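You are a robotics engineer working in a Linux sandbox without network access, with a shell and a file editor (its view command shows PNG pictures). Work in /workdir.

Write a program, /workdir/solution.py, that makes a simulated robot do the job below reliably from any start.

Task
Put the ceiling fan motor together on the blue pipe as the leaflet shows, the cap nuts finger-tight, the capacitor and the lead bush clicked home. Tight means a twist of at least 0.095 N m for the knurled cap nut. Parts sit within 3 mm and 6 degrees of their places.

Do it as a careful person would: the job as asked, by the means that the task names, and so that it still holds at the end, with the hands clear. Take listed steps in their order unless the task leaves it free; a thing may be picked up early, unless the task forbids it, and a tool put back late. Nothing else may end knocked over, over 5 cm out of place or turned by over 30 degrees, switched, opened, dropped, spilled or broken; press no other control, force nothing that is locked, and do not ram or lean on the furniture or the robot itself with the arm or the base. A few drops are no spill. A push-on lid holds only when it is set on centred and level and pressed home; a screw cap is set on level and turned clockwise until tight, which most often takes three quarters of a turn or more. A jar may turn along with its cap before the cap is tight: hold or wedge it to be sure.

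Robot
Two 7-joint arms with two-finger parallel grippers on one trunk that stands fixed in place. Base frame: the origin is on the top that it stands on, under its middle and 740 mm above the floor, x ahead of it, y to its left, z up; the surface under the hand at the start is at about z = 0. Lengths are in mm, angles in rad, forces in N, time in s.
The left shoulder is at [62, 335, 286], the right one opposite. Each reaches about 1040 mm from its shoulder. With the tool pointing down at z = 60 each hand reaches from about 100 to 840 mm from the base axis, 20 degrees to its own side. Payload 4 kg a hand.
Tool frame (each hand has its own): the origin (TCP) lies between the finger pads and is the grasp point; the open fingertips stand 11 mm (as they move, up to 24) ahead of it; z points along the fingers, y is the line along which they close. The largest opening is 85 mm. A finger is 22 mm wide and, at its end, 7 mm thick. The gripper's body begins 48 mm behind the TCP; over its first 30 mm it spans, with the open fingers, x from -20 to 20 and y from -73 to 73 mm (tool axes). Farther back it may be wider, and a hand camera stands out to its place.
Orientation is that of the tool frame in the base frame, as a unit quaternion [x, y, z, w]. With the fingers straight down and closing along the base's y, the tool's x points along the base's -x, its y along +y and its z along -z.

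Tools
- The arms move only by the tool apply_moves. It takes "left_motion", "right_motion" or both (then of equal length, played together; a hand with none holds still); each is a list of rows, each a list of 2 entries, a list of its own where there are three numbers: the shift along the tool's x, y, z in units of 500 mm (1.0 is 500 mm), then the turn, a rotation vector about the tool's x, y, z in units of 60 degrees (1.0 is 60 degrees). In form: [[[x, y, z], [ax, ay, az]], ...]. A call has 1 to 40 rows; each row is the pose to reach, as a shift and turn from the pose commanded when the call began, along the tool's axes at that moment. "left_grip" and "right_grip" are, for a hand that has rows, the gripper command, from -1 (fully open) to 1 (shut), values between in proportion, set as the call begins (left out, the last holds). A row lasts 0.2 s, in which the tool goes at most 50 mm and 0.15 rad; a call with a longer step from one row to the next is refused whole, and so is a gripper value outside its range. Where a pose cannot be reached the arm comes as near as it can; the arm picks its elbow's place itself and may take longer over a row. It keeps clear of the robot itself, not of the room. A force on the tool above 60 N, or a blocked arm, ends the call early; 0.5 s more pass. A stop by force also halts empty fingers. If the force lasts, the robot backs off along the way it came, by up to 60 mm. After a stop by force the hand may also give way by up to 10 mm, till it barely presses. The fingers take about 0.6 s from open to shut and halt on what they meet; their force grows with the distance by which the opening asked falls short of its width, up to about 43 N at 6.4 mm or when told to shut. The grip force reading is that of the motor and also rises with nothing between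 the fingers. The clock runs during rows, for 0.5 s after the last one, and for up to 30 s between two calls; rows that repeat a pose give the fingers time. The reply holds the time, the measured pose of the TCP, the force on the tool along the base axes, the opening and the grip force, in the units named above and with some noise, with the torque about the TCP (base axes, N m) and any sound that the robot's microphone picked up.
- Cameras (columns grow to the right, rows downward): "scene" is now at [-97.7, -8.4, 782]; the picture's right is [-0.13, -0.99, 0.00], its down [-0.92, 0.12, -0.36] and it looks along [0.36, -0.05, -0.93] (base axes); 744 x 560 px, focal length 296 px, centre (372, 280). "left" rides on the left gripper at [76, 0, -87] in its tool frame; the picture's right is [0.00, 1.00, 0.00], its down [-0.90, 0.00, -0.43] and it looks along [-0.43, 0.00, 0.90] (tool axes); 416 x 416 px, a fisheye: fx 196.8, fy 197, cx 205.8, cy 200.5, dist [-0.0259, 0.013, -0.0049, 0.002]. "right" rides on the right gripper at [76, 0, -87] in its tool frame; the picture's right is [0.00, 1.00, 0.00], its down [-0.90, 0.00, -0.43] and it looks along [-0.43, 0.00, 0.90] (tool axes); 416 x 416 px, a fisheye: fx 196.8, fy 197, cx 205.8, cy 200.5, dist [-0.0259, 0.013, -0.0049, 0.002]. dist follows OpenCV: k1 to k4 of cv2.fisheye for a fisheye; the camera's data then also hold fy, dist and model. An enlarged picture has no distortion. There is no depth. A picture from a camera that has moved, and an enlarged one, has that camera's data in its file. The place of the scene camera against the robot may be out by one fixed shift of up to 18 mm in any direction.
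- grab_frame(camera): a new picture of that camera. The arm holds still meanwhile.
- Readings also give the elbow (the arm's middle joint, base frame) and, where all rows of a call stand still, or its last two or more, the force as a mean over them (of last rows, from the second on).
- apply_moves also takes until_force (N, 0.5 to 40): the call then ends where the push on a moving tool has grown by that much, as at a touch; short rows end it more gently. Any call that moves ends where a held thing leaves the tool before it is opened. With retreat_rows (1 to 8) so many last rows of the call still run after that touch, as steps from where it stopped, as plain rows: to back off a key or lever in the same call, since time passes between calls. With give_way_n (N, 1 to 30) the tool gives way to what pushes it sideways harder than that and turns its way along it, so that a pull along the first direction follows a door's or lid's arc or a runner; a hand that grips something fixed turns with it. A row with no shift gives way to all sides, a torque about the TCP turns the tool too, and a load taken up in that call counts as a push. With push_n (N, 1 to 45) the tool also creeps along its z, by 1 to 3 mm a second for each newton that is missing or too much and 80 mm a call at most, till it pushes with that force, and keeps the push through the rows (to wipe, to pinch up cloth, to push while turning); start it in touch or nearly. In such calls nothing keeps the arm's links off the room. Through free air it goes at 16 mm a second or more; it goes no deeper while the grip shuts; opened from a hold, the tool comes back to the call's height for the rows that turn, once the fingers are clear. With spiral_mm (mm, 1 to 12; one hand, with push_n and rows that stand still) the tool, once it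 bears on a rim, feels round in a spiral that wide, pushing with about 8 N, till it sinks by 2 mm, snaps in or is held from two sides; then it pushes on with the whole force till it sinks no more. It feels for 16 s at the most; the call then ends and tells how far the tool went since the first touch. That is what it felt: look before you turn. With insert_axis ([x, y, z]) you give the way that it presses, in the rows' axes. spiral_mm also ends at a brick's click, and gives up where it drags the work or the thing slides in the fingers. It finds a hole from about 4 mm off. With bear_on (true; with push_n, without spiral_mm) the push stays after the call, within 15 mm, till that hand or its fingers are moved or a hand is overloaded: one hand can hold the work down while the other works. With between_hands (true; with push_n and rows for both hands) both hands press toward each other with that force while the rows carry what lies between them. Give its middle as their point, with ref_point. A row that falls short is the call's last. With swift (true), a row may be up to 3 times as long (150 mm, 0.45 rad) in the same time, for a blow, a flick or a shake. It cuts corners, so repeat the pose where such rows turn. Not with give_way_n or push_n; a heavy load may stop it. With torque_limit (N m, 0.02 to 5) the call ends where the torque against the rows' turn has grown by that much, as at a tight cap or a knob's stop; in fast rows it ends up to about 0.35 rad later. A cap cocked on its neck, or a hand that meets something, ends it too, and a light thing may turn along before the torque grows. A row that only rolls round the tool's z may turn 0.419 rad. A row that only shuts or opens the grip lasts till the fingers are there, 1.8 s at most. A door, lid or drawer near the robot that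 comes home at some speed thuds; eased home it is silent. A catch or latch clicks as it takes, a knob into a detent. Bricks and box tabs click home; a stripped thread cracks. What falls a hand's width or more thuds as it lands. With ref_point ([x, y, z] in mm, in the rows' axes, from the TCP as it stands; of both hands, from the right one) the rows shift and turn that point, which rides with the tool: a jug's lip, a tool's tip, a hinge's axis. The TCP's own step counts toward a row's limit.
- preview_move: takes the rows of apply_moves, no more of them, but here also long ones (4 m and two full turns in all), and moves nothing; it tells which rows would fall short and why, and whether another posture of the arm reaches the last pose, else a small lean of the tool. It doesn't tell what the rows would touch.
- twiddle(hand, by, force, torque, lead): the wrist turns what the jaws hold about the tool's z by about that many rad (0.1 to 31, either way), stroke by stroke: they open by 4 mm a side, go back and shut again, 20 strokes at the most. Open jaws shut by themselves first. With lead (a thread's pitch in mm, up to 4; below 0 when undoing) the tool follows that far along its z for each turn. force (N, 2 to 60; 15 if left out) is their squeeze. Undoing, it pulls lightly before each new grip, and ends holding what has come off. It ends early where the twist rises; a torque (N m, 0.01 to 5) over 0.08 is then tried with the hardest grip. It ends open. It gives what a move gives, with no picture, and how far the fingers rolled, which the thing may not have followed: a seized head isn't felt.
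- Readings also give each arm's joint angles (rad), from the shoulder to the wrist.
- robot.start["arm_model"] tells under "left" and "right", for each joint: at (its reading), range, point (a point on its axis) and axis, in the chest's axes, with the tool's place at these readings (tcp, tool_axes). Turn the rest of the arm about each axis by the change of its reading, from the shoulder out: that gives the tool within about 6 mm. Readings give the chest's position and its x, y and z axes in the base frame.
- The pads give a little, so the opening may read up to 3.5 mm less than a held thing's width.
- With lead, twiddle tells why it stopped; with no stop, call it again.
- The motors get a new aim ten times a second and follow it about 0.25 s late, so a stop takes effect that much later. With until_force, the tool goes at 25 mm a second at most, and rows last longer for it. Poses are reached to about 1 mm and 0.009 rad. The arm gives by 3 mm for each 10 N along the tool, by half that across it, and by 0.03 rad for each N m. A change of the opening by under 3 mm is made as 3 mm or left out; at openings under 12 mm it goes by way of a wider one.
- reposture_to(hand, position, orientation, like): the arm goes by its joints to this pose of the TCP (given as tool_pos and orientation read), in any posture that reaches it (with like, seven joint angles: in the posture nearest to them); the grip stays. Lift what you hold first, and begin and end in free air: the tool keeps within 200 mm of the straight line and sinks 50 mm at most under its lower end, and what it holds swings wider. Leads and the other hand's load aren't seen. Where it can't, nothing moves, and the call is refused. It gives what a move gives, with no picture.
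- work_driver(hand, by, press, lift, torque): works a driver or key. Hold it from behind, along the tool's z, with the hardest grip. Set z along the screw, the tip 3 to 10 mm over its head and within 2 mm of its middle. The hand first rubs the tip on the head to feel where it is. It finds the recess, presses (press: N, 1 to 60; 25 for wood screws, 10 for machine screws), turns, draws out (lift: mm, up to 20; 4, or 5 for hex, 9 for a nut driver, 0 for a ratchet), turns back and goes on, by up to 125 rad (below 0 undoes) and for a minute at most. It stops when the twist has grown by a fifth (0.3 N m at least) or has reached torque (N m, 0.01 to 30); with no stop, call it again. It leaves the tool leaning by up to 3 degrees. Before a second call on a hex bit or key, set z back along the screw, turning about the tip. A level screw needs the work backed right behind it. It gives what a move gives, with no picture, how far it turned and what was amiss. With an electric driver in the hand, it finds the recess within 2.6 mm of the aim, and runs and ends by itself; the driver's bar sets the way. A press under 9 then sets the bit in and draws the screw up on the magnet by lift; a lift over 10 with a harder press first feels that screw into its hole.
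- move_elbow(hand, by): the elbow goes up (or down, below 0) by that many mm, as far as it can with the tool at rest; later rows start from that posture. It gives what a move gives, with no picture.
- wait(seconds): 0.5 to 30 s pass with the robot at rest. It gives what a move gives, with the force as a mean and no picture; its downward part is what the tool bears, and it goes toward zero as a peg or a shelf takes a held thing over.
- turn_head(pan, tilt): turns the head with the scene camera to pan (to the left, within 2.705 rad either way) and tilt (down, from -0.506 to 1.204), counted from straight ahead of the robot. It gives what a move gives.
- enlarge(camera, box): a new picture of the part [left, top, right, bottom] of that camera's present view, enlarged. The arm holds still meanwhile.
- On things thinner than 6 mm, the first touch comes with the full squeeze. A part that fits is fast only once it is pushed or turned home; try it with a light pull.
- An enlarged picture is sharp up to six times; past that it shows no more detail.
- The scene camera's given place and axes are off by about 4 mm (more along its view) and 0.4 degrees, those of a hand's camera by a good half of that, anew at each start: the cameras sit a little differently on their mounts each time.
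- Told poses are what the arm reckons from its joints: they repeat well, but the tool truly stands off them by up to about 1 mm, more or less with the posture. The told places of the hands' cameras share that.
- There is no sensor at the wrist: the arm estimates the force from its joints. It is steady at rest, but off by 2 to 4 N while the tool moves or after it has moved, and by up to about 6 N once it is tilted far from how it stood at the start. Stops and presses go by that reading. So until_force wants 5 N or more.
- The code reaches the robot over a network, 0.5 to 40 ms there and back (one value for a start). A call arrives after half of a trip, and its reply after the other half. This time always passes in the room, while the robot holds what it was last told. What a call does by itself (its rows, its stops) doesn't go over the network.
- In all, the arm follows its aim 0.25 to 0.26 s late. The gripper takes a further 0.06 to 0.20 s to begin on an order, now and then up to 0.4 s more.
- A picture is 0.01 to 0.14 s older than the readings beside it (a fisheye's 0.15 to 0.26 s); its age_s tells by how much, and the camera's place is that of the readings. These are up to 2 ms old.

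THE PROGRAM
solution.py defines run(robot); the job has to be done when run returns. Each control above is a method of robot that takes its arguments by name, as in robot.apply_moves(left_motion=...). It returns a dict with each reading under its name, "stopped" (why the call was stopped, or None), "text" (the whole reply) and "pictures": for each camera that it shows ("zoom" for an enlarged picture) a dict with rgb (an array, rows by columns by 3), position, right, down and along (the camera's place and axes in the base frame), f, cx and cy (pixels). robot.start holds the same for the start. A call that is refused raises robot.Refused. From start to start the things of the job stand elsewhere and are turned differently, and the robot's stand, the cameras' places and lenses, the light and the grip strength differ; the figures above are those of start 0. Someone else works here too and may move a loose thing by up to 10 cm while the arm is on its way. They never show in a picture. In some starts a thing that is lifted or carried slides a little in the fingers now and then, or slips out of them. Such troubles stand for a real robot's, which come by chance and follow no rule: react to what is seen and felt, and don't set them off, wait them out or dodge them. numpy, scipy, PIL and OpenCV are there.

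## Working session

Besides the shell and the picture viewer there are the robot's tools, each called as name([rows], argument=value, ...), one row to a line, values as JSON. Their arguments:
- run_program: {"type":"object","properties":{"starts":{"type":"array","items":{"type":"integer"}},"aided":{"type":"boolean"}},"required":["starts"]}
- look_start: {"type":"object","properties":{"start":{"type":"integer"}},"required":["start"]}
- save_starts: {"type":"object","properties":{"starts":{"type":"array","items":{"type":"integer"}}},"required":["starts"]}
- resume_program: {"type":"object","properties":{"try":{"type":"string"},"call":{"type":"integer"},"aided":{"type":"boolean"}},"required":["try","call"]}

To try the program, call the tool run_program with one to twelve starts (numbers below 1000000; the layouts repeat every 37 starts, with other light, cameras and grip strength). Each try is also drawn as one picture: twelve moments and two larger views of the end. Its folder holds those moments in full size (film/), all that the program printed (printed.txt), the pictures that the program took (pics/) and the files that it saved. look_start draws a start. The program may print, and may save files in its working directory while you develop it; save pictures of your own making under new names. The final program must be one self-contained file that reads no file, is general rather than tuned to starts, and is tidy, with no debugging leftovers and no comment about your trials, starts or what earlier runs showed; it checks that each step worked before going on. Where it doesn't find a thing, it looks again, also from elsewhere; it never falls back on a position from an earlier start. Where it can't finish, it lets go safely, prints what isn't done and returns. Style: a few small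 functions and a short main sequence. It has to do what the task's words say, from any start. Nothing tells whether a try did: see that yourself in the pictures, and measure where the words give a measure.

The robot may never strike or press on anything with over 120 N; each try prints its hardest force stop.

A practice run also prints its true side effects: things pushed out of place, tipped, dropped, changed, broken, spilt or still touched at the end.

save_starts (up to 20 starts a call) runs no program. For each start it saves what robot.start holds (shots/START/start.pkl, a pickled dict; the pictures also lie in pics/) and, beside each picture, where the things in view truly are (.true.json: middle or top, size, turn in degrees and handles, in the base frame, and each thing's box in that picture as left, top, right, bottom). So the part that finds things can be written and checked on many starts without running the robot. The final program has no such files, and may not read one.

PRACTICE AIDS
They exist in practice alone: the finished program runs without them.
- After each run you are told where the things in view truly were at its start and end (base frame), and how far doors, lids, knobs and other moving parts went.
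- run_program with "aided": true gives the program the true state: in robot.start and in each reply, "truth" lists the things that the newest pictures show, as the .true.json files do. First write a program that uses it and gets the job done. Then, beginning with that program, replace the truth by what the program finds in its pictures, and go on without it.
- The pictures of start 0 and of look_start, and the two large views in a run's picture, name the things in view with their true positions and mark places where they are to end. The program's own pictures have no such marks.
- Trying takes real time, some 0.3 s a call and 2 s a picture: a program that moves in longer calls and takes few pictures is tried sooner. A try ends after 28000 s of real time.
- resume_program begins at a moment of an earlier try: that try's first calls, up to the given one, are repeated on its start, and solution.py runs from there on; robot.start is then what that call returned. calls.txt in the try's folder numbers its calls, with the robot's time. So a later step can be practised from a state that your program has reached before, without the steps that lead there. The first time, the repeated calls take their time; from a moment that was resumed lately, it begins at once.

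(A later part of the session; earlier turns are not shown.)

```bash
cd /workdir; wc -l src/*; cat src/a_geometry.py src/b_parts.py
```

```text
  107 src/a_geometry.py
  162 src/b_parts.py
  317 src/c_vision.py
  149 src/d_arm.py
  144 src/e_bench.py
  195 src/f_steps.py
  614 src/g_shop.py
 1688 total
"""Puts the ceiling fan motor together on the blue pipe, in the order of its leaflet.

Lengths are in mm and angles in rad. A pose is a 4 x 4 matrix in the base frame. The pose
of a part has its origin in the middle of the part's foot and its z along the part's axis.
"""
from contextlib import suppress
from dataclasses import dataclass, replace
from itertools import islice, product

import cv2
import numpy as np
from numpy.linalg import inv
from scipy.ndimage import gaussian_filter1d
from scipy.spatial.transform import Rotation

UP = np.array([0., 0., 1.])
FULL_TURN = tuple(np.arange(24) * np.pi / 12)


class Failed(Exception):
    """A move or a step did not work."""


class Missing(Failed):
    """No part was found that can be taken."""


class NoWay(Failed):
    """The robot has refused a move."""


# ---------------------------------------------------------------- poses

def shift(x=0., y=0., z=0.):
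    return np.array([[1, 0, 0, x], [0, 1, 0, y], [0, 0, 1, z], [0, 0, 0, 1.]])


def turn(x=0., y=0., z=0.):
    pose = np.eye(4)
    pose[:3, :3] = cv2.Rodrigues(np.array([x, y, z], float))[0]
    return pose


def at(pose):
    return pose[:3, 3]


def spin(pose):
    return Rotation.from_matrix(pose[:3, :3]).as_rotvec()


def heading(pose):
    return np.arctan2(pose[1, 0], pose[0, 0])


def downhill(pose):
    """The heading, in the pose's own frame, towards which it is tilted."""
    return np.arctan2(-pose[2, 1], -pose[2, 0])


def carry(pose, points):
    return np.asarray(points) @ pose[:3, :3].T + at(pose)


def length(vectors):
    return np.linalg.norm(vectors, axis=-1)


def unit(vectors):
    return vectors / length(vectors)[..., None]


def apart(a, b):
    """Distance between two poses, seen from above."""
    return length(at(a)[:2] - at(b)[:2])


def alike(a, b, distance, angle):
    return length(at(a) - at(b)) < distance and np.trace(a[:3, :3].T @ b[:3, :3]) > 1 + 2 * np.cos(angle)


def at_height(pose, z):
    return shift(z=z - pose[2, 3]) @ pose


def pointing(yaw, lean=0.):
    """Fingers down with the hand camera towards yaw; a positive lean raises the camera."""
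    return turn(z=yaw) @ turn(y=-lean) @ np.diag([1., -1, -1, 1])


def ring(radius, x=0., count=16):
    angles = np.arange(count) * 2 * np.pi / count
    return np.column_stack([x + radius * np.cos(angles), radius * np.sin(angles)])


def disc(radius):
    return np.vstack([ring(radius, count=10), ring(radius / 2, count=5)])


def patch(xs, ys):
    return np.array(list(product(xs, ys)), float)


def raised(points, z):
    return np.column_stack([points, np.full(len(points), z)])


# ---------------------------------------------------------------- the things on the table

@dataclass
class Kind:
    """What a thing looks like, what room it takes and how it is held."""
    solids: tuple             # upright tubes: x, y, inner radius, outer radius, bottom, top
    level: float              # height of the marks
    marks: tuple = ()         # (colour, points seen from above), the first round; '-red' is any but red
    yaws: tuple = (0.,)       # headings that look different
    least: float = .5         # how well the marks must agree
    edges: tuple = ()
    mouth: tuple = ()         # an edge that is not seen when it is upside down
    width: float = 0.         # between the pads
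    grip: float = 2.          # height of the fingertips over the foot
    sides: tuple = FULL_TURN  # where the hand camera may be
    leans: tuple = (0, .17, -.17, .35, -.35, .52, -.52, .75, -.75)
    lean: float = .55         # how far the hand may lean against the axis while fitting it

    @property
    def radius(self):
        return max(np.hypot(x, y) + outer for x, y, _, outer, _, _ in self.solids)

    @property
    def height(self):
        return max(solid[-1] for solid in self.solids)


def rod(radius, top, x=0., y=0., bottom=0.):
    return x, y, -1e3, radius, bottom, top


def edge(contrast, *profile, xy=(0, 0)):
    """The outline of a turned shape, a profile of (radius, height); a radius below 0 is a hole's."""
    return np.array(contrast), np.array(profile, float), np.array([*xy, 0.])


LIGHT, RED, BRASS, BLUE, STEEL = np.array([[.6, .6, .6], [.8, -.8, 0], [.4, .4, -.8], [-.6, 0, .6], [0, .5, .8]])
PIPE = np.array([-.8, .3, .5])
STUDS = 53.4 * np.array([(1, 1), (-1, -1), (1, -1), (-1, 1)])
STUD_ENDS = tuple(edge(STEEL, (2.4, 59.5), (3, 58.9), (3, 52), xy=xy) for xy in STUDS)
ON_PIPE = 38.    # height of the housing's foot
RIDGE, LEDGE = 15., 8.    # heights of the washers' rail
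CUP = 31.5       # from the shaft to the cup of the clip
HALF_TURN = tuple(np.arange(36) * np.pi / 36)

LEAFLET = Kind(
    (rod(100, 0),), 10, yaws=tuple(np.radians(a + b) for a in range(0, 360, 90) for b in range(-15, 16, 3)),
    marks=(('neutral', disc(8)), ('neutral', patch((-6, 4), range(-195, 196, 15))),
           ('table', patch((-22,), range(-195, 196, 15))), ('table', patch((-10, 0), (-240, 240)))))
KINDS = {
    'pipe': Kind(
        ((0, 0, 59.5, 69.5, 0, 48.5), *(rod(14, 4, x) for x in (-82, 82))), 48.5,
        edges=(edge(PIPE, (69.5, 0), (69.5, 48.5)), edge(-LIGHT, (59.5, 48.5)), edge(-PIPE, (-59.5, 0), (-59.5, 48.5)))),
    'housing': Kind(
        (rod(69, 6), (0, 0, 56.5, 69, 0, 45), (0, 0, 56.5, 83, 32, 45), *(rod(3, 60, *xy, 45) for xy in STUDS)), 45,
        least=.3, width=42, grip=7, leans=(0,),
        marks=(('ruddy', ring(75, count=32)), ('grey', ring(61, count=32)), ('-ruddy', ring(61)), ('-ruddy', ring(92))),
        edges=(edge(RED, (83, 45)), edge(-RED, (66.2, 45)), edge(LIGHT, (21.05, 12)))),
    'cover': Kind(
        (rod(83, 3.6), rod(63, 11), rod(23, 24)), 3, width=45, grip=13,
        marks=(('ruddy', np.vstack([ring(79, count=32), ring(58)])), ('-ruddy', ring(88, count=32)), ('-copper', ring(46))),
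        edges=(edge(RED, (83, 0), (83, 3.5)), edge(LIGHT, (22.5, 24)),
               *(edge(-RED, (-3.6, 0), (-3.6, 3.5), xy=xy) for xy in STUDS))),
    'stator': Kind(
        (rod(56, 40), rod(7, 118)), 36, width=12, grip=74,
        edges=(edge(-LIGHT, (3.4, 118)), edge(LIGHT, (11.15, 37)))),
    'leaning stator': Kind(
        (rod(56, 60), rod(35, 122)), 36, least=.42, width=12, grip=74,
        marks=(('warm', np.vstack([ring(46, count=32), ring(31)])), ('-warm', disc(18)), ('-warm', ring(66)))),
    'rail': Kind(
        tuple(rod(24, 11, x) for x in range(-60, 61, 30)), 6, yaws=HALF_TURN,
        marks=(('warm', disc(10)), ('warm', patch(range(-72, 73, 12), (-16, 16))),
               ('-warm', patch(range(-72, 73, 12), (-29, 29))), ('-warm', patch((-90, 90), (-10, 0, 10))))),
    'rest': Kind(
        (rod(35, 25),), 25,
        marks=(('wood', ring(29)), ('wood', ring(25)), ('wood', ring(18)), ('table', ring(48)))),
    'clip': Kind(
        (rod(11, 16), rod(17, 16, CUP)), 16, yaws=tuple(np.arange(48) * np.pi / 24), width=21, grip=3,
        marks=(('white', ring(8.5)), ('white', ring(15, CUP)), ('-white', disc(3)),
               ('-white', np.vstack([ring(15)[3:-2], ring(21, CUP)[np.r_[-5:6]]]))),
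        edges=(edge(LIGHT, (10.5, 16)), edge(-LIGHT, (6.3, 16)), edge(LIGHT, (16.7, 16), xy=(CUP, 0))),
        mouth=edge(-LIGHT, (14, 16), xy=(CUP, 0)), sides=tuple(np.radians((-20, 0, 20, 160, 180, 200)))),
    'lying capacitor': Kind(
        tuple(rod(15, 27, x) for x in (-13, 0, 13)), 17, yaws=HALF_TURN, width=27, grip=4, sides=(0, np.pi),
        marks=(('grey', disc(9)), ('white', patch(range(-20, 21, 5), (-4, 4))),
               ('grey', patch(range(-20, 21, 5), (-9, 9))), ('table', patch(range(-20, 21, 5), (-19, 19))),
               ('-white', patch((-29, 29), (-8, 0, 8))))),
    'blue bearing': Kind(
        (rod(17.5, 11),), 11, least=.35, width=35,
        marks=(('bluer', ring(12.5)), ('lighter', ring(16)), ('lighter', ring(9)), ('-bluer', ring(7)), ('-lighter', ring(20))),
        edges=(edge(-BLUE, (10.4, 11)), edge(BLUE, (14.7, 11)))),
    'black bearing': Kind(
        (rod(16, 10),), 10, least=.35, width=32, grip=4,
        marks=(('lighter', ring(14.4)), ('lighter', ring(7.5)), ('-bluer', ring(12)),
               *(('-lighter', ring(radius)) for radius in (4, 11, 18))),
        edges=(edge(LIGHT, (8.8, 10)), edge(-LIGHT, (13.2, 10)))),
    'capacitor': Kind(
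        (rod(13.5, 48),), 48, width=27, grip=26, lean=.1,
        marks=(('white', ring(12.5)), ('neutral', disc(9)), ('-white', disc(9)), ('-neutral', ring(19)),
               ('table', ring(40))),
        edges=(edge(-LIGHT, (11.4, 48)),)),
    'spacer': Kind(
        (rod(11, 9),), 9, least=.6, width=22,
        marks=(('yellower', ring(9.6)), ('-yellower', disc(2)), *((other, ring(18)) for other in ('-yellower', '-warm', '-white'))),
        edges=(edge(BRASS, (11, 0), (11, 9)), edge(-LIGHT, (8.2, 9)))),
    'bush': Kind(
        (rod(10, 14),), 7, least=.8, width=20, grip=3, lean=.1,
        marks=(('dark', disc(8)), ('-dark', ring(18)), ('-neutral', ring(21))),
        edges=(edge(-LIGHT, (10, 0), (10, 13), (9, 14)), edge(-LIGHT, (3, 14))), mouth=edge(-LIGHT, (3, 14))),
    'nut': Kind(
        (rod(7, 15),), 7, least=.6, width=13.5, grip=3.5, lean=.1,
        marks=(('brass', disc(5)), ('-brass', ring(14))),
        edges=(edge(BRASS, (6.9, 0), (6.9, 8), (6.7, 10), (5.9, 12.2), (4.5, 13.8), (2.4, 14.8), (0, 15)),)),
    'washer': Kind(
        (rod(7, 3),), 18, width=14, grip=.5, lean=.8,
        marks=(('red', ring(5.2)), ('-red', ring(11))),
        edges=(edge(RED, (7.1, 0), (7.1, 3)), edge(-RED, (-3.3, 0), (-3.3, 3)))),
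}
KINDS['upturned clip'] = replace(KINDS['clip'], marks=(), grip=1, sides=(0,), leans=(1.13, 1.))
KINDS['upturned bush'] = replace(KINDS['bush'], marks=(), grip=1, leans=(1.13, 1.),
                                 edges=(edge(-LIGHT, (10, 1), (10, 14)), edge(-LIGHT, (6.4, 14))))
HOUSING_ON_PIPE = replace(KINDS['housing'], level=ON_PIPE + KINDS['housing'].level, least=.5)


@dataclass(eq=False)
class Thing:
    name: str
    pose: np.ndarray
    score: float = 1.    # 0 once it was not there when it was to be taken

    @property
    def kind(self):
        return KINDS[self.name]

    @property
    def part(self):
        """Its name, however it lies."""
        attitude, _, name = self.name.partition(' ')
        return name if attitude in ('lying', 'leaning', 'upturned') else self.name

    def stands_for(self, old):
        """Whether this is a new sight of an old thing."""
        distance = apart(self.pose, old.pose)
        if self.part == old.part:
            return distance < old.kind.radius + 15
        return distance < 8 and 'rail' not in (self.name, old.name)

    def solids(self):
        """Its tubes in the base frame."""
        tubes = np.array(self.kind.solids, float)
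        middles = carry(self.pose, raised(tubes[:, :2], 0))
        return np.column_stack([middles[:, :2], tubes[:, 2:4], tubes[:, 4:] + self.pose[2, 3]])

    def bottom(self):
        return min(carry(self.pose, raised(ring(outer, x), z))[:, 2].min() for x, _, _, outer, *ends in self.kind.solids for z in ends)

    def rims(self):
        """Points round it and under it."""
        rims = [raised(ring(outer, x, 12), min(top, 30)) for x, _, _, outer, _, top in self.kind.solids]
        return carry(self.pose, np.vstack([*rims, np.zeros(3)]))
```

```bash
cd /workdir; cat src/c_vision.py
```

```text
# ---------------------------------------------------------------- seeing

def project(view, points):
    rays = np.asarray(points, float) - view['position']
    x, y, z = rays @ view['right'], rays @ view['down'], rays @ view['along']
    scale = 1 / np.maximum(z, 1e-3)
    if view.get('model') == 'fisheye':
        angle = np.arctan2(np.hypot(x, y), z)
        scale = angle * np.polyval([*view['dist'][::-1], 1], angle ** 2) / (np.hypot(x, y) + 1e-9)
    return np.stack([view['cx'] + view['f'] * x * scale, view['cy'] + view['f'] * y * scale], -1)


def carried_view(pose, view):
    axes = {name: pose[:3, :3] @ view[name] for name in ('right', 'down', 'along')}
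    return dict(view, position=carry(pose, view['position']), **axes)


def corrected(view, error):
    """The view with its camera shifted and turned by six numbers, in the camera's own axes."""
    axes = np.array([view['right'], view['down'], view['along']])
    right, down, along = turn(*error[3:])[:3, :3] @ axes
    return dict(view, position=view['position'] + error[:3] @ axes, right=right, down=down, along=along)


def colours_at(view, pixels):
    """Logarithms of red, green and blue at a two-dimensional array of pixels; nan off the picture."""
    pixels = np.clip(pixels - .5, -9, 9999).astype(np.float32)
    return cv2.remap(np.log(view['rgb'].astype(np.float32) + 4), pixels[..., 0], pixels[..., 1],
                     cv2.INTER_LINEAR, borderValue=(np.nan,) * 3)


HUES = {'table': [(-.2, -.24), (-.13, -.33)], 'neutral': [(0, -.08), (-.05, .08)], 'brown': [(.33, -.19)],
        'wood': [(.27, -.52)], 'brass': [(.22, -.95), (0, -.7), (.05, -1.1)], 'copper': [(.58, -.75)],
        'red': [(.74, -.27)], 'blue': [(-.3, .45)], 'pipe': [(-.75, .2)]}


def sort_colours(image):
    """A mask (0 to 255) for each colour; hue and brightness are judged against the green of the table."""
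    seen = ~np.isnan(image).any(-1)
    image = np.nan_to_num(image)
    hue = image[..., ::2] - image[..., 1:2]
    green = seen & (length(hue - np.float32(HUES['table'][0])) < .12)
    if green.sum() > 500:
        hue += HUES['table'][0] - np.median(hue[green], 0) + (.02, 0)
    nearest, least = np.zeros(seen.shape, np.uint8), np.full(seen.shape, np.inf, np.float32)
    for i, hues in enumerate(HUES.values()):
        for red, blue in hues:
            distance = (hue[..., 0] - red) ** 2 + .36 * (hue[..., 1] - blue) ** 2
            nearest[distance < least], least = i, np.minimum(distance, least)
    masks = {name: seen & (nearest == i) for i, name in enumerate(HUES)}
    table = masks['table'].astype(np.float32)
    total, weight = (cv2.blur(cv2.blur(x, (61, 61)), (61, 61)) for x in (image[..., 1] * table, table))
    usual = (image[..., 1] * table).sum() / (table.sum() + 1)
    bright = image[..., 1] - (total + .01 * usual) / (weight + .01)
    masks['dark'] = (masks['neutral'] | masks['table']) & (bright < -.45)
    masks['table'] &= abs(bright) < .45
    masks['grey'] = masks['neutral'] & (bright > -.35)
    masks['white'] = masks['neutral'] & ((bright > .3) | (image[..., 1] > np.log(245)))
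    masks['warm'] = masks['copper'] | masks['brown'] | masks['wood'] | masks['red']
    red, green, blue = np.moveaxis(cv2.GaussianBlur(image, (0, 0), .6) - cv2.GaussianBlur(image, (0, 0), 3), -1, 0)
    glaring = (image[..., 1] > np.log(215)) & (green > .08)
    masks.update(seen=seen, ruddy=hue[..., 0] > .06, lighter=green > .03, bluer=blue - red > .06,
                 yellower=(green - blue > .06) | glaring)
    return {name: cv2.GaussianBlur(mask * np.uint8(255), (0, 0), .7) for name, mask in masks.items()}


class Plan:
    """The table seen from straight above, a pixel to the millimetre, sorted into colours."""
    LEVEL = 10.

    def __init__(self, views, low, high):
        self.eye, self.low = views[0]['position'], np.round(low)
        axes = (np.arange(a, b, dtype=np.float32) for a, b in zip(self.low, high))
        self.xy = np.stack(np.meshgrid(*axes, indexing='ij'), -1)
        image = np.full((*self.xy.shape[:2], 3), np.nan, np.float32)
        for view, row in product(views, range(3, len(image) - 3, 200)):
            strip = np.s_[row:min(row + 200, len(image) - 3), 3:-3]
            colours = colours_at(view, project(view, np.insert(self.xy[strip], 2, self.LEVEL, -1)))
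            image[strip] = np.where(np.isnan(image[strip]), colours, image[strip])
        self.masks = sort_colours(image)

    def index(self, offsets):
        """How far these steps in x and y lead in a flattened mask."""
        return np.round(offsets).astype(int) @ (self.xy.shape[1], 1)

    def share(self, colour, places, points):
        """How much of these points round each place has this colour."""
        mask, index = self.masks[colour.lstrip('-')], self.index(places - self.low)
        share = sum(mask.take(index + offset, mode='clip').astype(np.float32) for offset in self.index(points)) / 255 / len(points)
        return 1 - share if colour[0] == '-' else share

    def mostly(self, colour, size, share):
        """A mask of the places with more than this share of the colour in a square round them."""
        return cv2.blur(self.masks[colour], (size, size)) > 255 * share

    def clearance(self, places):
        """How far each place is from all that is not bare table."""
        distances = cv2.distanceTransform(self.mostly('table', 7, .5).astype(np.uint8), cv2.DIST_L2, 3)
        return distances.take(self.index(places - self.low), mode='clip')

    def slide(self, xy, level, new_level):
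        """Where the line of sight through xy at one height is at another."""
        return self.eye[:2] + (xy - self.eye[:2]) * (self.eye[2] - new_level) / (self.eye[2] - level)

    def share_at(self, colour, thing, points):
        places = self.slide(carry(thing.pose, raised(points, 0))[:, :2], thing.kind.level, self.LEVEL)
        return self.share(colour, np.clip(places, self.xy[0, 0], self.xy[-1, -1]), np.zeros((1, 2))).mean()

    def bare(self, thing):
        return self.share_at('table', thing, disc(thing.kind.radius))

    def covered(self, places):
        """Whether the table is out of sight at each of these places."""
        places = np.clip(self.slide(places, 0, self.LEVEL), self.xy[0, 0], self.xy[-1, -1])
        return self.share('table', places, disc(6)) < .6

    def takes_in(self, thing):
        return self.share_at('seen', thing, ring(thing.kind.radius + 4)) > .9

    def table(self):
        """The lowest and highest x and y of the table top."""
        _, labels, stats, _ = cv2.connectedComponentsWithStats(self.mostly('table', 9, .7).astype(np.uint8))
        points = self.xy[labels == 1 + np.argmax(stats[1:, cv2.CC_STAT_AREA])]
        return self.slide(np.percentile(points, (.2, 99.8), axis=0), self.LEVEL, 0)

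    def find(self, kind, around=80):
        """(score, pose) of the places that show the marks of this kind and some table around them, the best first."""
        scale = (self.eye[2] - self.LEVEL) / (self.eye[2] - kind.level)
        (colour, points), step = kind.marks[0], 1 + int(kind.radius // 50)
        size = int(2 * abs(points).max()) + 5
        near = self.mostly(colour, size, .06) & self.mostly('table', size + around, .1)
        spots, found = self.xy[::step, ::step][near[::step, ::step]], []
        first = self.share(colour, spots, points * scale)
        for yaw in kind.yaws:
            xy, score = spots[first > kind.least], first[first > kind.least]
            for colour, points in kind.marks[1:]:
                score = score * self.share(colour, xy, points @ turn(z=yaw)[:2, :2].T * scale)
                xy, score = xy[score > kind.least], score[score > kind.least]
            found.append(np.column_stack([score, xy, np.full(len(xy), yaw)]))
        found, results = np.vstack(found), []
        while len(found):
            best = found[np.argmax(found[:, 0])]
            same = length(found[:, 1:3] - best[1:3]) < 2 * kind.radius
            top = found[same & (found[:, 0] > .93 * best[0]) & (abs(found[:, 3] - best[3]) < .3)].mean(0)
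            results.append((best[0], shift(*self.slide(top[1:3], self.LEVEL, kind.level)) @ turn(z=top[3])))
            found = found[~same]
        return results


def likeliest(views, poses, contrast, inside, outside):
    """Of many poses of a thing, the one at which its points inside stand out most evenly from those outside."""
    poses = np.array(poses)

    def shades(view, points):
        placed = points @ poses[:, :3, :3].transpose(0, 2, 1) + poses[:, None, :3, 3]
        return colours_at(view, project(view, placed)) @ contrast

    pairs = [(shades(view, inside), shades(view, outside)) for view in views]
    clearness = np.min([(a.mean(1) - b.mean(1)) / (a.std(1) + b.std(1) + .2) for a, b in pairs], 0)
    return poses[np.argmax(np.nan_to_num(clearness, nan=-9))]


def turned_to_studs(views, pose, contrast, height):
    """The pose turned by up to 45 degrees, so that the places of the studs show this contrast."""
    inside, outside = (raised((STUDS[:, None] + points).reshape(-1, 2), height) for points in (disc(2), ring(5.5)))
    return likeliest(views, [pose @ turn(z=yaw) for yaw in np.arange(-.79, .79, .008)], contrast, inside, outside)


def tilted_stator(views, pose):
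    """The stator's pose from two views: first the middle of its windings, then the bore of its shaft."""
    def tilts(pose, height, reach):
        return [pose @ shift(z=height) @ turn(x, y) @ shift(z=-height) for x, y in patch(*[np.arange(-reach, reach, .012)] * 2)]

    windings = RED, *(raised(np.vstack([ring(r, count=24) for r in radii]), 36) for radii in ((31, 43, 49), (21, 62)))
    bore = -LIGHT, raised(disc(2.5), 118), raised(ring(4.6), 118)
    pose = likeliest(views, [shift(x, y, 3) @ pose for x, y in product(range(-24, 25), repeat=2)], *windings)
    pose = likeliest(views, [likeliest(views, tilts(pose, 36, .6) @ shift(z=z), *bore) for z in range(-6, 9, 2)], *bore)
    return likeliest(views, tilts(pose, 118, .12), *windings)


def clearness(views, poses, edges, margin):
    """How plainly (up to 1) the views show these edges at each of many poses, judged this many mm to either side."""
    shares, axes = [], poses[:, None, :3, 2]
    for view, (contrast, profile, middle) in product(views, edges):
        middles = poses[:, :3, :3] @ middle + poses[:, :3, 3]
        sight = unit(middles - view['position'])
        right = unit(np.cross(view['down'], sight))
        normals = ring(1, count=24) @ np.stack([right, np.cross(sight, right)], 1)
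        rise = (normals * axes).sum(-1, keepdims=True)
        out = normals - rise * axes
        outmost = abs(profile[np.argmax(length(out)[..., None] * abs(profile[:, 0]) + rise * profile[:, 1], -1)])
        corners = middles[:, None] + outmost[..., :1] * unit(out) + outmost[..., 1:] * axes
        sides = np.roll(corners, 1, 1) - corners
        points, normals = np.hstack([corners + .25 * sides, corners + .75 * sides]), np.hstack([normals, np.roll(normals, 1, 1)])
        inside, outside = (colours_at(view, project(view, points + way * margin * normals)) @ contrast for way in (-1, 1))
        weights = np.tile(length(np.cross(sides, sight[:, None])), 2)
        shares.append(np.average(np.tanh(4 * np.nan_to_num(inside - outside)), 1, weights))
    return np.average(shares, 0, [abs(profile[0, 0]) for _, profile, _ in edges] * len(views))


def tumbled(views, thing):
    """The pose of a part that may lean or lie on its side near its supposed place.

    Two level guesses and eight others are each improved by random steps that get ever smaller."""
    kind, random, count = thing.kind, np.random.default_rng(0), 100
    middle, radius, tall = shift(z=kind.height / 2), kind.solids[0][3], kind.height > kind.radius
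    leans = np.vstack([np.zeros((2, 2)), ring(np.pi / 2 if tall else .5, count=8)])
    poses = np.array([thing.pose @ middle @ turn(*lean) for lean in leans])
    for scale in np.geomspace(1, .03, 16):
        poses, (shifts, turns) = np.repeat(poses, count, 0), random.normal(0, scale, (2, count * len(leans), 3))
        shifts[::count] = turns[::count] = turns[:None if tall else 2 * count, :2] = 0
        poses[:, :3, :3] = Rotation.from_rotvec(.3 * turns).as_matrix() @ poses[:, :3, :3]
        poses[:, :3, 3] += shifts * (kind.radius / 4 + 2)
        feet = poses @ inv(middle)
        scores = clearness(views, feet, kind.edges, max(.3, scale * radius / 5))
        scores[feet[:, 2, 3] - radius * length(poses[:, :2, 2]) < -4] = -1
        best = np.argmax(scores.reshape(-1, count), 1) + np.arange(0, len(poses), count)
        poses, scores = poses[best], scores[best]
    best = np.argmax(scores * np.where(leans.any(1), 1, 1.1 if tall else 1.22))
    pose = poses[best] @ inv(middle)
    if best < 2 and abs(pose[2, 3] - thing.pose[2, 3]) < 3.5:
        return shift(*at(pose)[:2], thing.pose[2, 3]) @ turn(z=heading(pose if len(kind.yaws) > 1 else thing.pose))
    return pose


POINTS = 60


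def outline(view, pose, edges):
    """Points of these edges as the view sees them, with their tangents and contrasts."""
    out = raised(ring(1, count=POINTS), 0) @ pose[:3, :3].T
    along, points = np.cross(pose[:3, 2], out), []
    for _, profile, middle in edges:
        radius, height = profile.T
        stack = carry(pose, middle) + abs(radius)[:, None, None] * out + height[:, None, None] * pose[:3, 2]
        across = np.cross(along, view['position'] - stack.mean(0))
        points.append(stack[np.argmax((stack * across).sum(-1) * np.sign(radius[0]), 0), np.arange(POINTS)])
    return np.vstack(points), np.tile(along, (len(edges), 1)), np.repeat([e[0] for e in edges], POINTS, 0)


def find_edges(view, pose, edges, reach):
    """Where the picture shows each outline point, within reach mm: pixels, normals, found or not.

    The normals are scaled to the error that is expected: a pixel or 0.2 mm."""
    points, tangents, contrasts = outline(view, pose, edges)
    pixels, scale = project(view, points), view['f'] / length(points.mean(0) - view['position'])
    along = unit(project(view, points + .1 * tangents) - pixels)
    normals, span = along[:, ::-1] * (-1, 1), max(2, reach * scale)
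    steps = np.arange(-span - 2, span + 2.1, .5)
    lines = pixels[:, None] + normals[:, None] * steps[:, None]
    profile = np.mean([colours_at(view, lines + k * along[:, None]) for k in (-1.5, 0, 1.5)], 0)
    fall = -np.nan_to_num(gaussian_filter1d((profile * contrasts[:, None]).sum(-1), 2, axis=1, order=1))
    peak = 4 + np.argmax(fall[:, 4:-4], 1)
    before, top, after = (fall[np.arange(len(peak)), peak + k] for k in (-1, 0, 1))
    offset = steps[peak] + np.clip(.25 * (before - after) / np.minimum(before - 2 * top + after, -1e-9), -.5, .5)
    found = (top >= before) & (top >= after) & (top > .015)
    return pixels + normals * offset[:, None], normals / max(1, .2 * scale), found


def fit(model, spread, reach):
    """Fits model(x), a list of (view, pose, edges), to the pictures; x is expected within spread of 0.

    Each edge may also look a little too wide or narrow. Returns x and the share of the outline confirmed."""
    spread, x = np.array(spread, float), np.zeros(len(spread))
    for span in reach * np.array([1, .7, .4, .2, .15, .15]):
        pixels, normals, found = map(np.concatenate, zip(*(find_edges(*m, span) for m in model(x * spread))))

        def miss(x):
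            drawn = np.vstack([project(m[0], outline(*m)[0]) for m in model(x * spread)])
            return ((drawn - pixels) * normals).sum(1)

        left, widths = miss(x), .7 * np.repeat(np.eye(len(found) // POINTS), POINTS, 0)
        slopes = np.column_stack([(miss(x + 1e-3 * d) - left) / 1e-3 for d in np.eye(len(x))] + [widths])
        prior, step = np.pad(x, (0, widths.shape[1])), np.zeros(slopes.shape[1])
        for scale in np.geomspace(2 * max(np.median(abs(left)), 1), 1, 8):
            weight = .2 * found / (1 + ((left + slopes @ step) / scale) ** 2) ** 2
            step = np.linalg.solve(slopes.T @ (weight[:, None] * slopes) + np.eye(len(step)), -slopes.T @ (weight * left) - prior)
        x = x + step[:len(x)]
    return x * spread, np.mean(found & (abs(left + slopes @ step) < 1))


def refine(views, pose, edges, spread, reach=3.):
    """The pose, shifted and turned about its own axes until its edges lie on those in the views, and how well."""
    def moved(x):
        return shift(*x[:3]) @ pose @ turn(*x[3:])

    x, quality = fit(lambda x: [(view, moved(x), edges) for view in views], spread, reach)
    return moved(x), quality


def sought(view, pose, edges, spread, radius, enough):
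    """The best of the fits begun at the pose and this far round it, and how good it is."""
    best = pose, 0
    for xy in np.vstack([(0, 0), ring(radius, count=6)])[:7 if radius else 1]:
        found = refine([view], shift(*xy) @ pose, edges, spread)
        if found[1] > best[1] + .05:
            best = found
        if best[1] > enough:
            break
    return best


def locate(view, part):
    """The pose of a part in a close view, which may show it a few millimetres off, or None."""
    tilt, stator = .02 * (part.pose[2, 2] < .999), part.name == 'stator'
    spread = {'stator': (1, 1, 1, .015, .015, 0), 'housing': (1, 1, 1, .01, .01, 0)}.get(part.name, (2, 2, .1, tilt, tilt, .03))
    pose, quality = sought(view, part.pose, part.kind.edges, spread, 0 if stator else 4.5, .85)
    if quality < (.55 if stator else .3) or (part.name == 'capacitor' and tilt and not shows_dark_end(view, pose)):
        return None
    return pose


def shows_dark_end(view, pose):
    shades = colours_at(view, project(view, carry(pose, raised(disc(8), 48))[None]))
    return np.median(shades[..., 1]) < np.log(np.median(view['rgb'][..., 1]) + 4) - .5
```

```bash
cd /workdir; cat src/d_arm.py
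```

```text
# ---------------------------------------------------------------- an arm

UPPER_ARM, FOREARM, HAND = 420.8, 314.4, 309.5
LIMITS = np.array([3, 2.15, 3, 2.5, 3, 2, 3])
OPEN = 85.


def fingertip(gap):
    """How far the fingertips stand ahead of the TCP."""
    return np.sqrt(56 ** 2 - (gap / 2 - 6.2) ** 2) - 31.8


def hand_balls(poses, gap):
    """Balls (x, y, z, radius) that fill the hand and its camera at each of these poses."""
    half, tip = gap / 2, fingertip(gap)
    finger = (7.3, 3.5, 4, 3.7), (7.3, 3.5, 12, 3.7), (5, 7, 23, 7), (5, 8, 35, 7), (5, 16, 44, 8), (5, 23.5, 53, 8)
    side = [(way * x, half + y, tip - z, radius) for x, y, z, radius in finger for way in (-1, 1)]
    side += [(0, 56 + .12 * gap, -76, 14), (0, 25, -68, 20), (58, 30, -152, 27)]
    middle = [(0, 0, -68, 20), (0, 0, -115, 40), (-35, 0, -102, 22), (45, 0, -110, 25), (81, 0, -99, 22),
              (58, 0, -152, 27), (0, 0, -170, 46), (0, 0, -240, 46), (0, 0, -HAND, 50)]
    balls = np.vstack([side, np.array(side) * (1, -1, 1, 1), middle])
    return np.vstack([np.column_stack([carry(pose, balls[:, :3]), balls[:, 3]]) for pose in poses])


class Arm:
    def __init__(self, robot, side):
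        self.robot, self.side, self.left = robot, side, 1 if side == 'left' else -1
        self.shoulder = np.array([60., 330. * self.left, 286.])
        self.heard_snap = False
        self.call('wait', seconds=.5)
        self.lens = carried_view(inv(self.pose), robot.grab_frame(camera=side)['pictures'][side])
        self.lens_error = np.zeros(6)
        self.load = None    # the thing in the fingers, with its pose in the tool frame
        self.parked = False

    def call(self, control, **arguments):
        """Returns why the control was stopped, if it was."""
        try:
            self.reply = getattr(self.robot, control)(**arguments)
        except self.robot.Refused as refusal:
            raise NoWay(f'{control} was refused: {refusal}')
        self.gap = self.reply[f'{self.side}_finger_gap']
        self.pose = shift(*self.reply[f'{self.side}_tool_pos'])
        self.pose[:3, :3] = Rotation.from_quat(self.reply[f'{self.side}_orientation']).as_matrix()
        self.heard_snap |= 'snap' in self.reply['text'].partition('heard:')[2]
        return self.reply['stopped']

    def joints_for(self, pose):
        """Joint angles that reach the pose with the elbow up, or None."""
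        wrist = at(pose) - HAND * pose[:3, 2] - self.shoulder
        reach, swing = length(wrist), np.arctan2(wrist[1], wrist[0])
        if not 250 < reach < 730:
            return None
        shoulder = np.arccos(wrist[2] / reach) - np.arccos((UPPER_ARM ** 2 + reach ** 2 - FOREARM ** 2) / (2 * UPPER_ARM * reach))
        elbow = np.arccos((reach ** 2 - UPPER_ARM ** 2 - FOREARM ** 2) / (2 * UPPER_ARM * FOREARM))
        hand = (turn(z=swing) @ turn(y=shoulder + elbow)).T @ pose @ turn(z=np.pi)
        way = 1 if hand[0, 2] >= -.5 * abs(hand[1, 2]) else -1
        return np.array([swing, shoulder, 0, elbow, np.arctan2(way * hand[1, 2], way * hand[0, 2]),
                         way * np.arccos(np.clip(hand[2, 2], -1, 1)), np.arctan2(way * hand[2, 1], -way * hand[2, 0])])

    def pose_for(self, joints):
        swing, shoulder, _, elbow, twist, bend, roll = joints
        wrist = shift(*self.shoulder) @ turn(z=swing) @ turn(y=shoulder) @ shift(z=UPPER_ARM) @ turn(y=elbow) @ shift(z=FOREARM)
        return wrist @ turn(z=twist) @ turn(y=bend) @ turn(z=roll - np.pi) @ shift(z=HAND)

    def swung(self, pose, share):
        """The pose swung round the shoulder, from straight ahead (share 0) to where it is (share 1)."""
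        x, y, _ = at(pose) - HAND * pose[:3, 2] - self.shoulder
        return shift(*self.shoulder) @ turn(z=(share - 1) * np.arctan2(y, x)) @ shift(*-self.shoulder) @ pose

    def jump(self, pose):
        """Goes to the pose by the joints, and back again if it meets something."""
        signs = (-1, 1, 1, 1, 1, 1, 1) if self.left > 0 else (1, 1, -1, 1, -1, 1, -1)
        joints, start = self.joints_for(pose), self.pose
        if joints is None:
            raise Failed('the arm cannot get there')
        self.parked = False
        stopped = self.reposture(pose, like=(joints * signs).tolist())
        if stopped and 'left the tool' not in stopped:
            self.reposture(start)
        if stopped:
            raise Failed(stopped)

    def reposture(self, pose, **like):
        return self.call('reposture_to', hand=self.side, position=at(pose).tolist(),
                         orientation=Rotation.from_matrix(pose[:3, :3]).as_quat().tolist(), **like)

    def rows(self, poses):
        changes = [inv(self.pose) @ pose for pose in poses]
        return {f'{self.side}_motion': [[(at(c) / 500).tolist(), (spin(c) * 3 / np.pi).tolist()] for c in changes]}

    def line(self, goal, step):
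        change = inv(self.pose) @ goal
        count = min(int(max(length(at(change)) / step, length(spin(change)) / .14)) + 1, 39)
        return [self.pose @ shift(*at(change) * t) @ turn(*spin(change) * t) for t in np.arange(1, count + 1) / count]

    def glide(self, goal):
        return self.call('apply_moves', **self.rows(self.line(goal, 20 if self.load else 30) + [goal]))

    def move(self, goal):
        """Goes to the pose in a straight line through free air."""
        stopped = self.glide(goal)
        if stopped or not alike(self.pose, goal, 6, .06):
            raise Failed(stopped or 'the arm fell short')

    def feel(self, goal, force=7., step=2.):
        """Goes slowly towards the pose until it meets this force."""
        self.call('apply_moves', until_force=force, **self.rows(self.line(goal, step)))

    def spiral(self):
        """Feels round for the way down."""
        self.call('apply_moves', push_n=10, spiral_mm=4, insert_axis=(-self.pose[2, :3]).tolist(), **self.rows([self.pose]))

    def can_follow(self, poses):
        return 'fall short' not in self.robot.preview_move(**self.rows(poses))['text']

    def grip(self, gap):
        if abs(gap - self.gap) > 3:
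            self.call('apply_moves', **{f'{self.side}_grip': 1 - 2 * gap / OPEN}, **self.rows([self.pose]))

    def holds(self, kind):
        return kind.width - 4.5 < self.gap < kind.width + 2.5

    def lost_load(self):
        """Whether the load has left the fingers; if so it is forgotten."""
        self.call('wait', seconds=1)
        if not self.holds(self.load.kind):
            self.load = None
        return not self.load

    def foot(self):
        """How high the foot of the load is."""
        return (self.pose @ self.load.pose)[2, 3]

    def camera(self, pose):
        return carried_view(pose, self.lens)

    def look(self, points):
        """An enlarged picture of these points from the hand's camera."""
        pixels = project(self.camera(self.pose), points)
        middle = np.clip((pixels.max(0) + pixels.min(0)) / 2, 35, 381)
        half = max(35, np.ptp(pixels, axis=0).max() / 2 + 12)
        box = np.clip([*(middle - half), *(middle + half)], 0, 416)
        return corrected(self.robot.enlarge(camera=self.side, box=box.tolist())['pictures']['zoom'], self.lens_error)

    def look_at(self, pose, edges):
        return self.look(outline(self.camera(self.pose), pose, edges)[0])
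```

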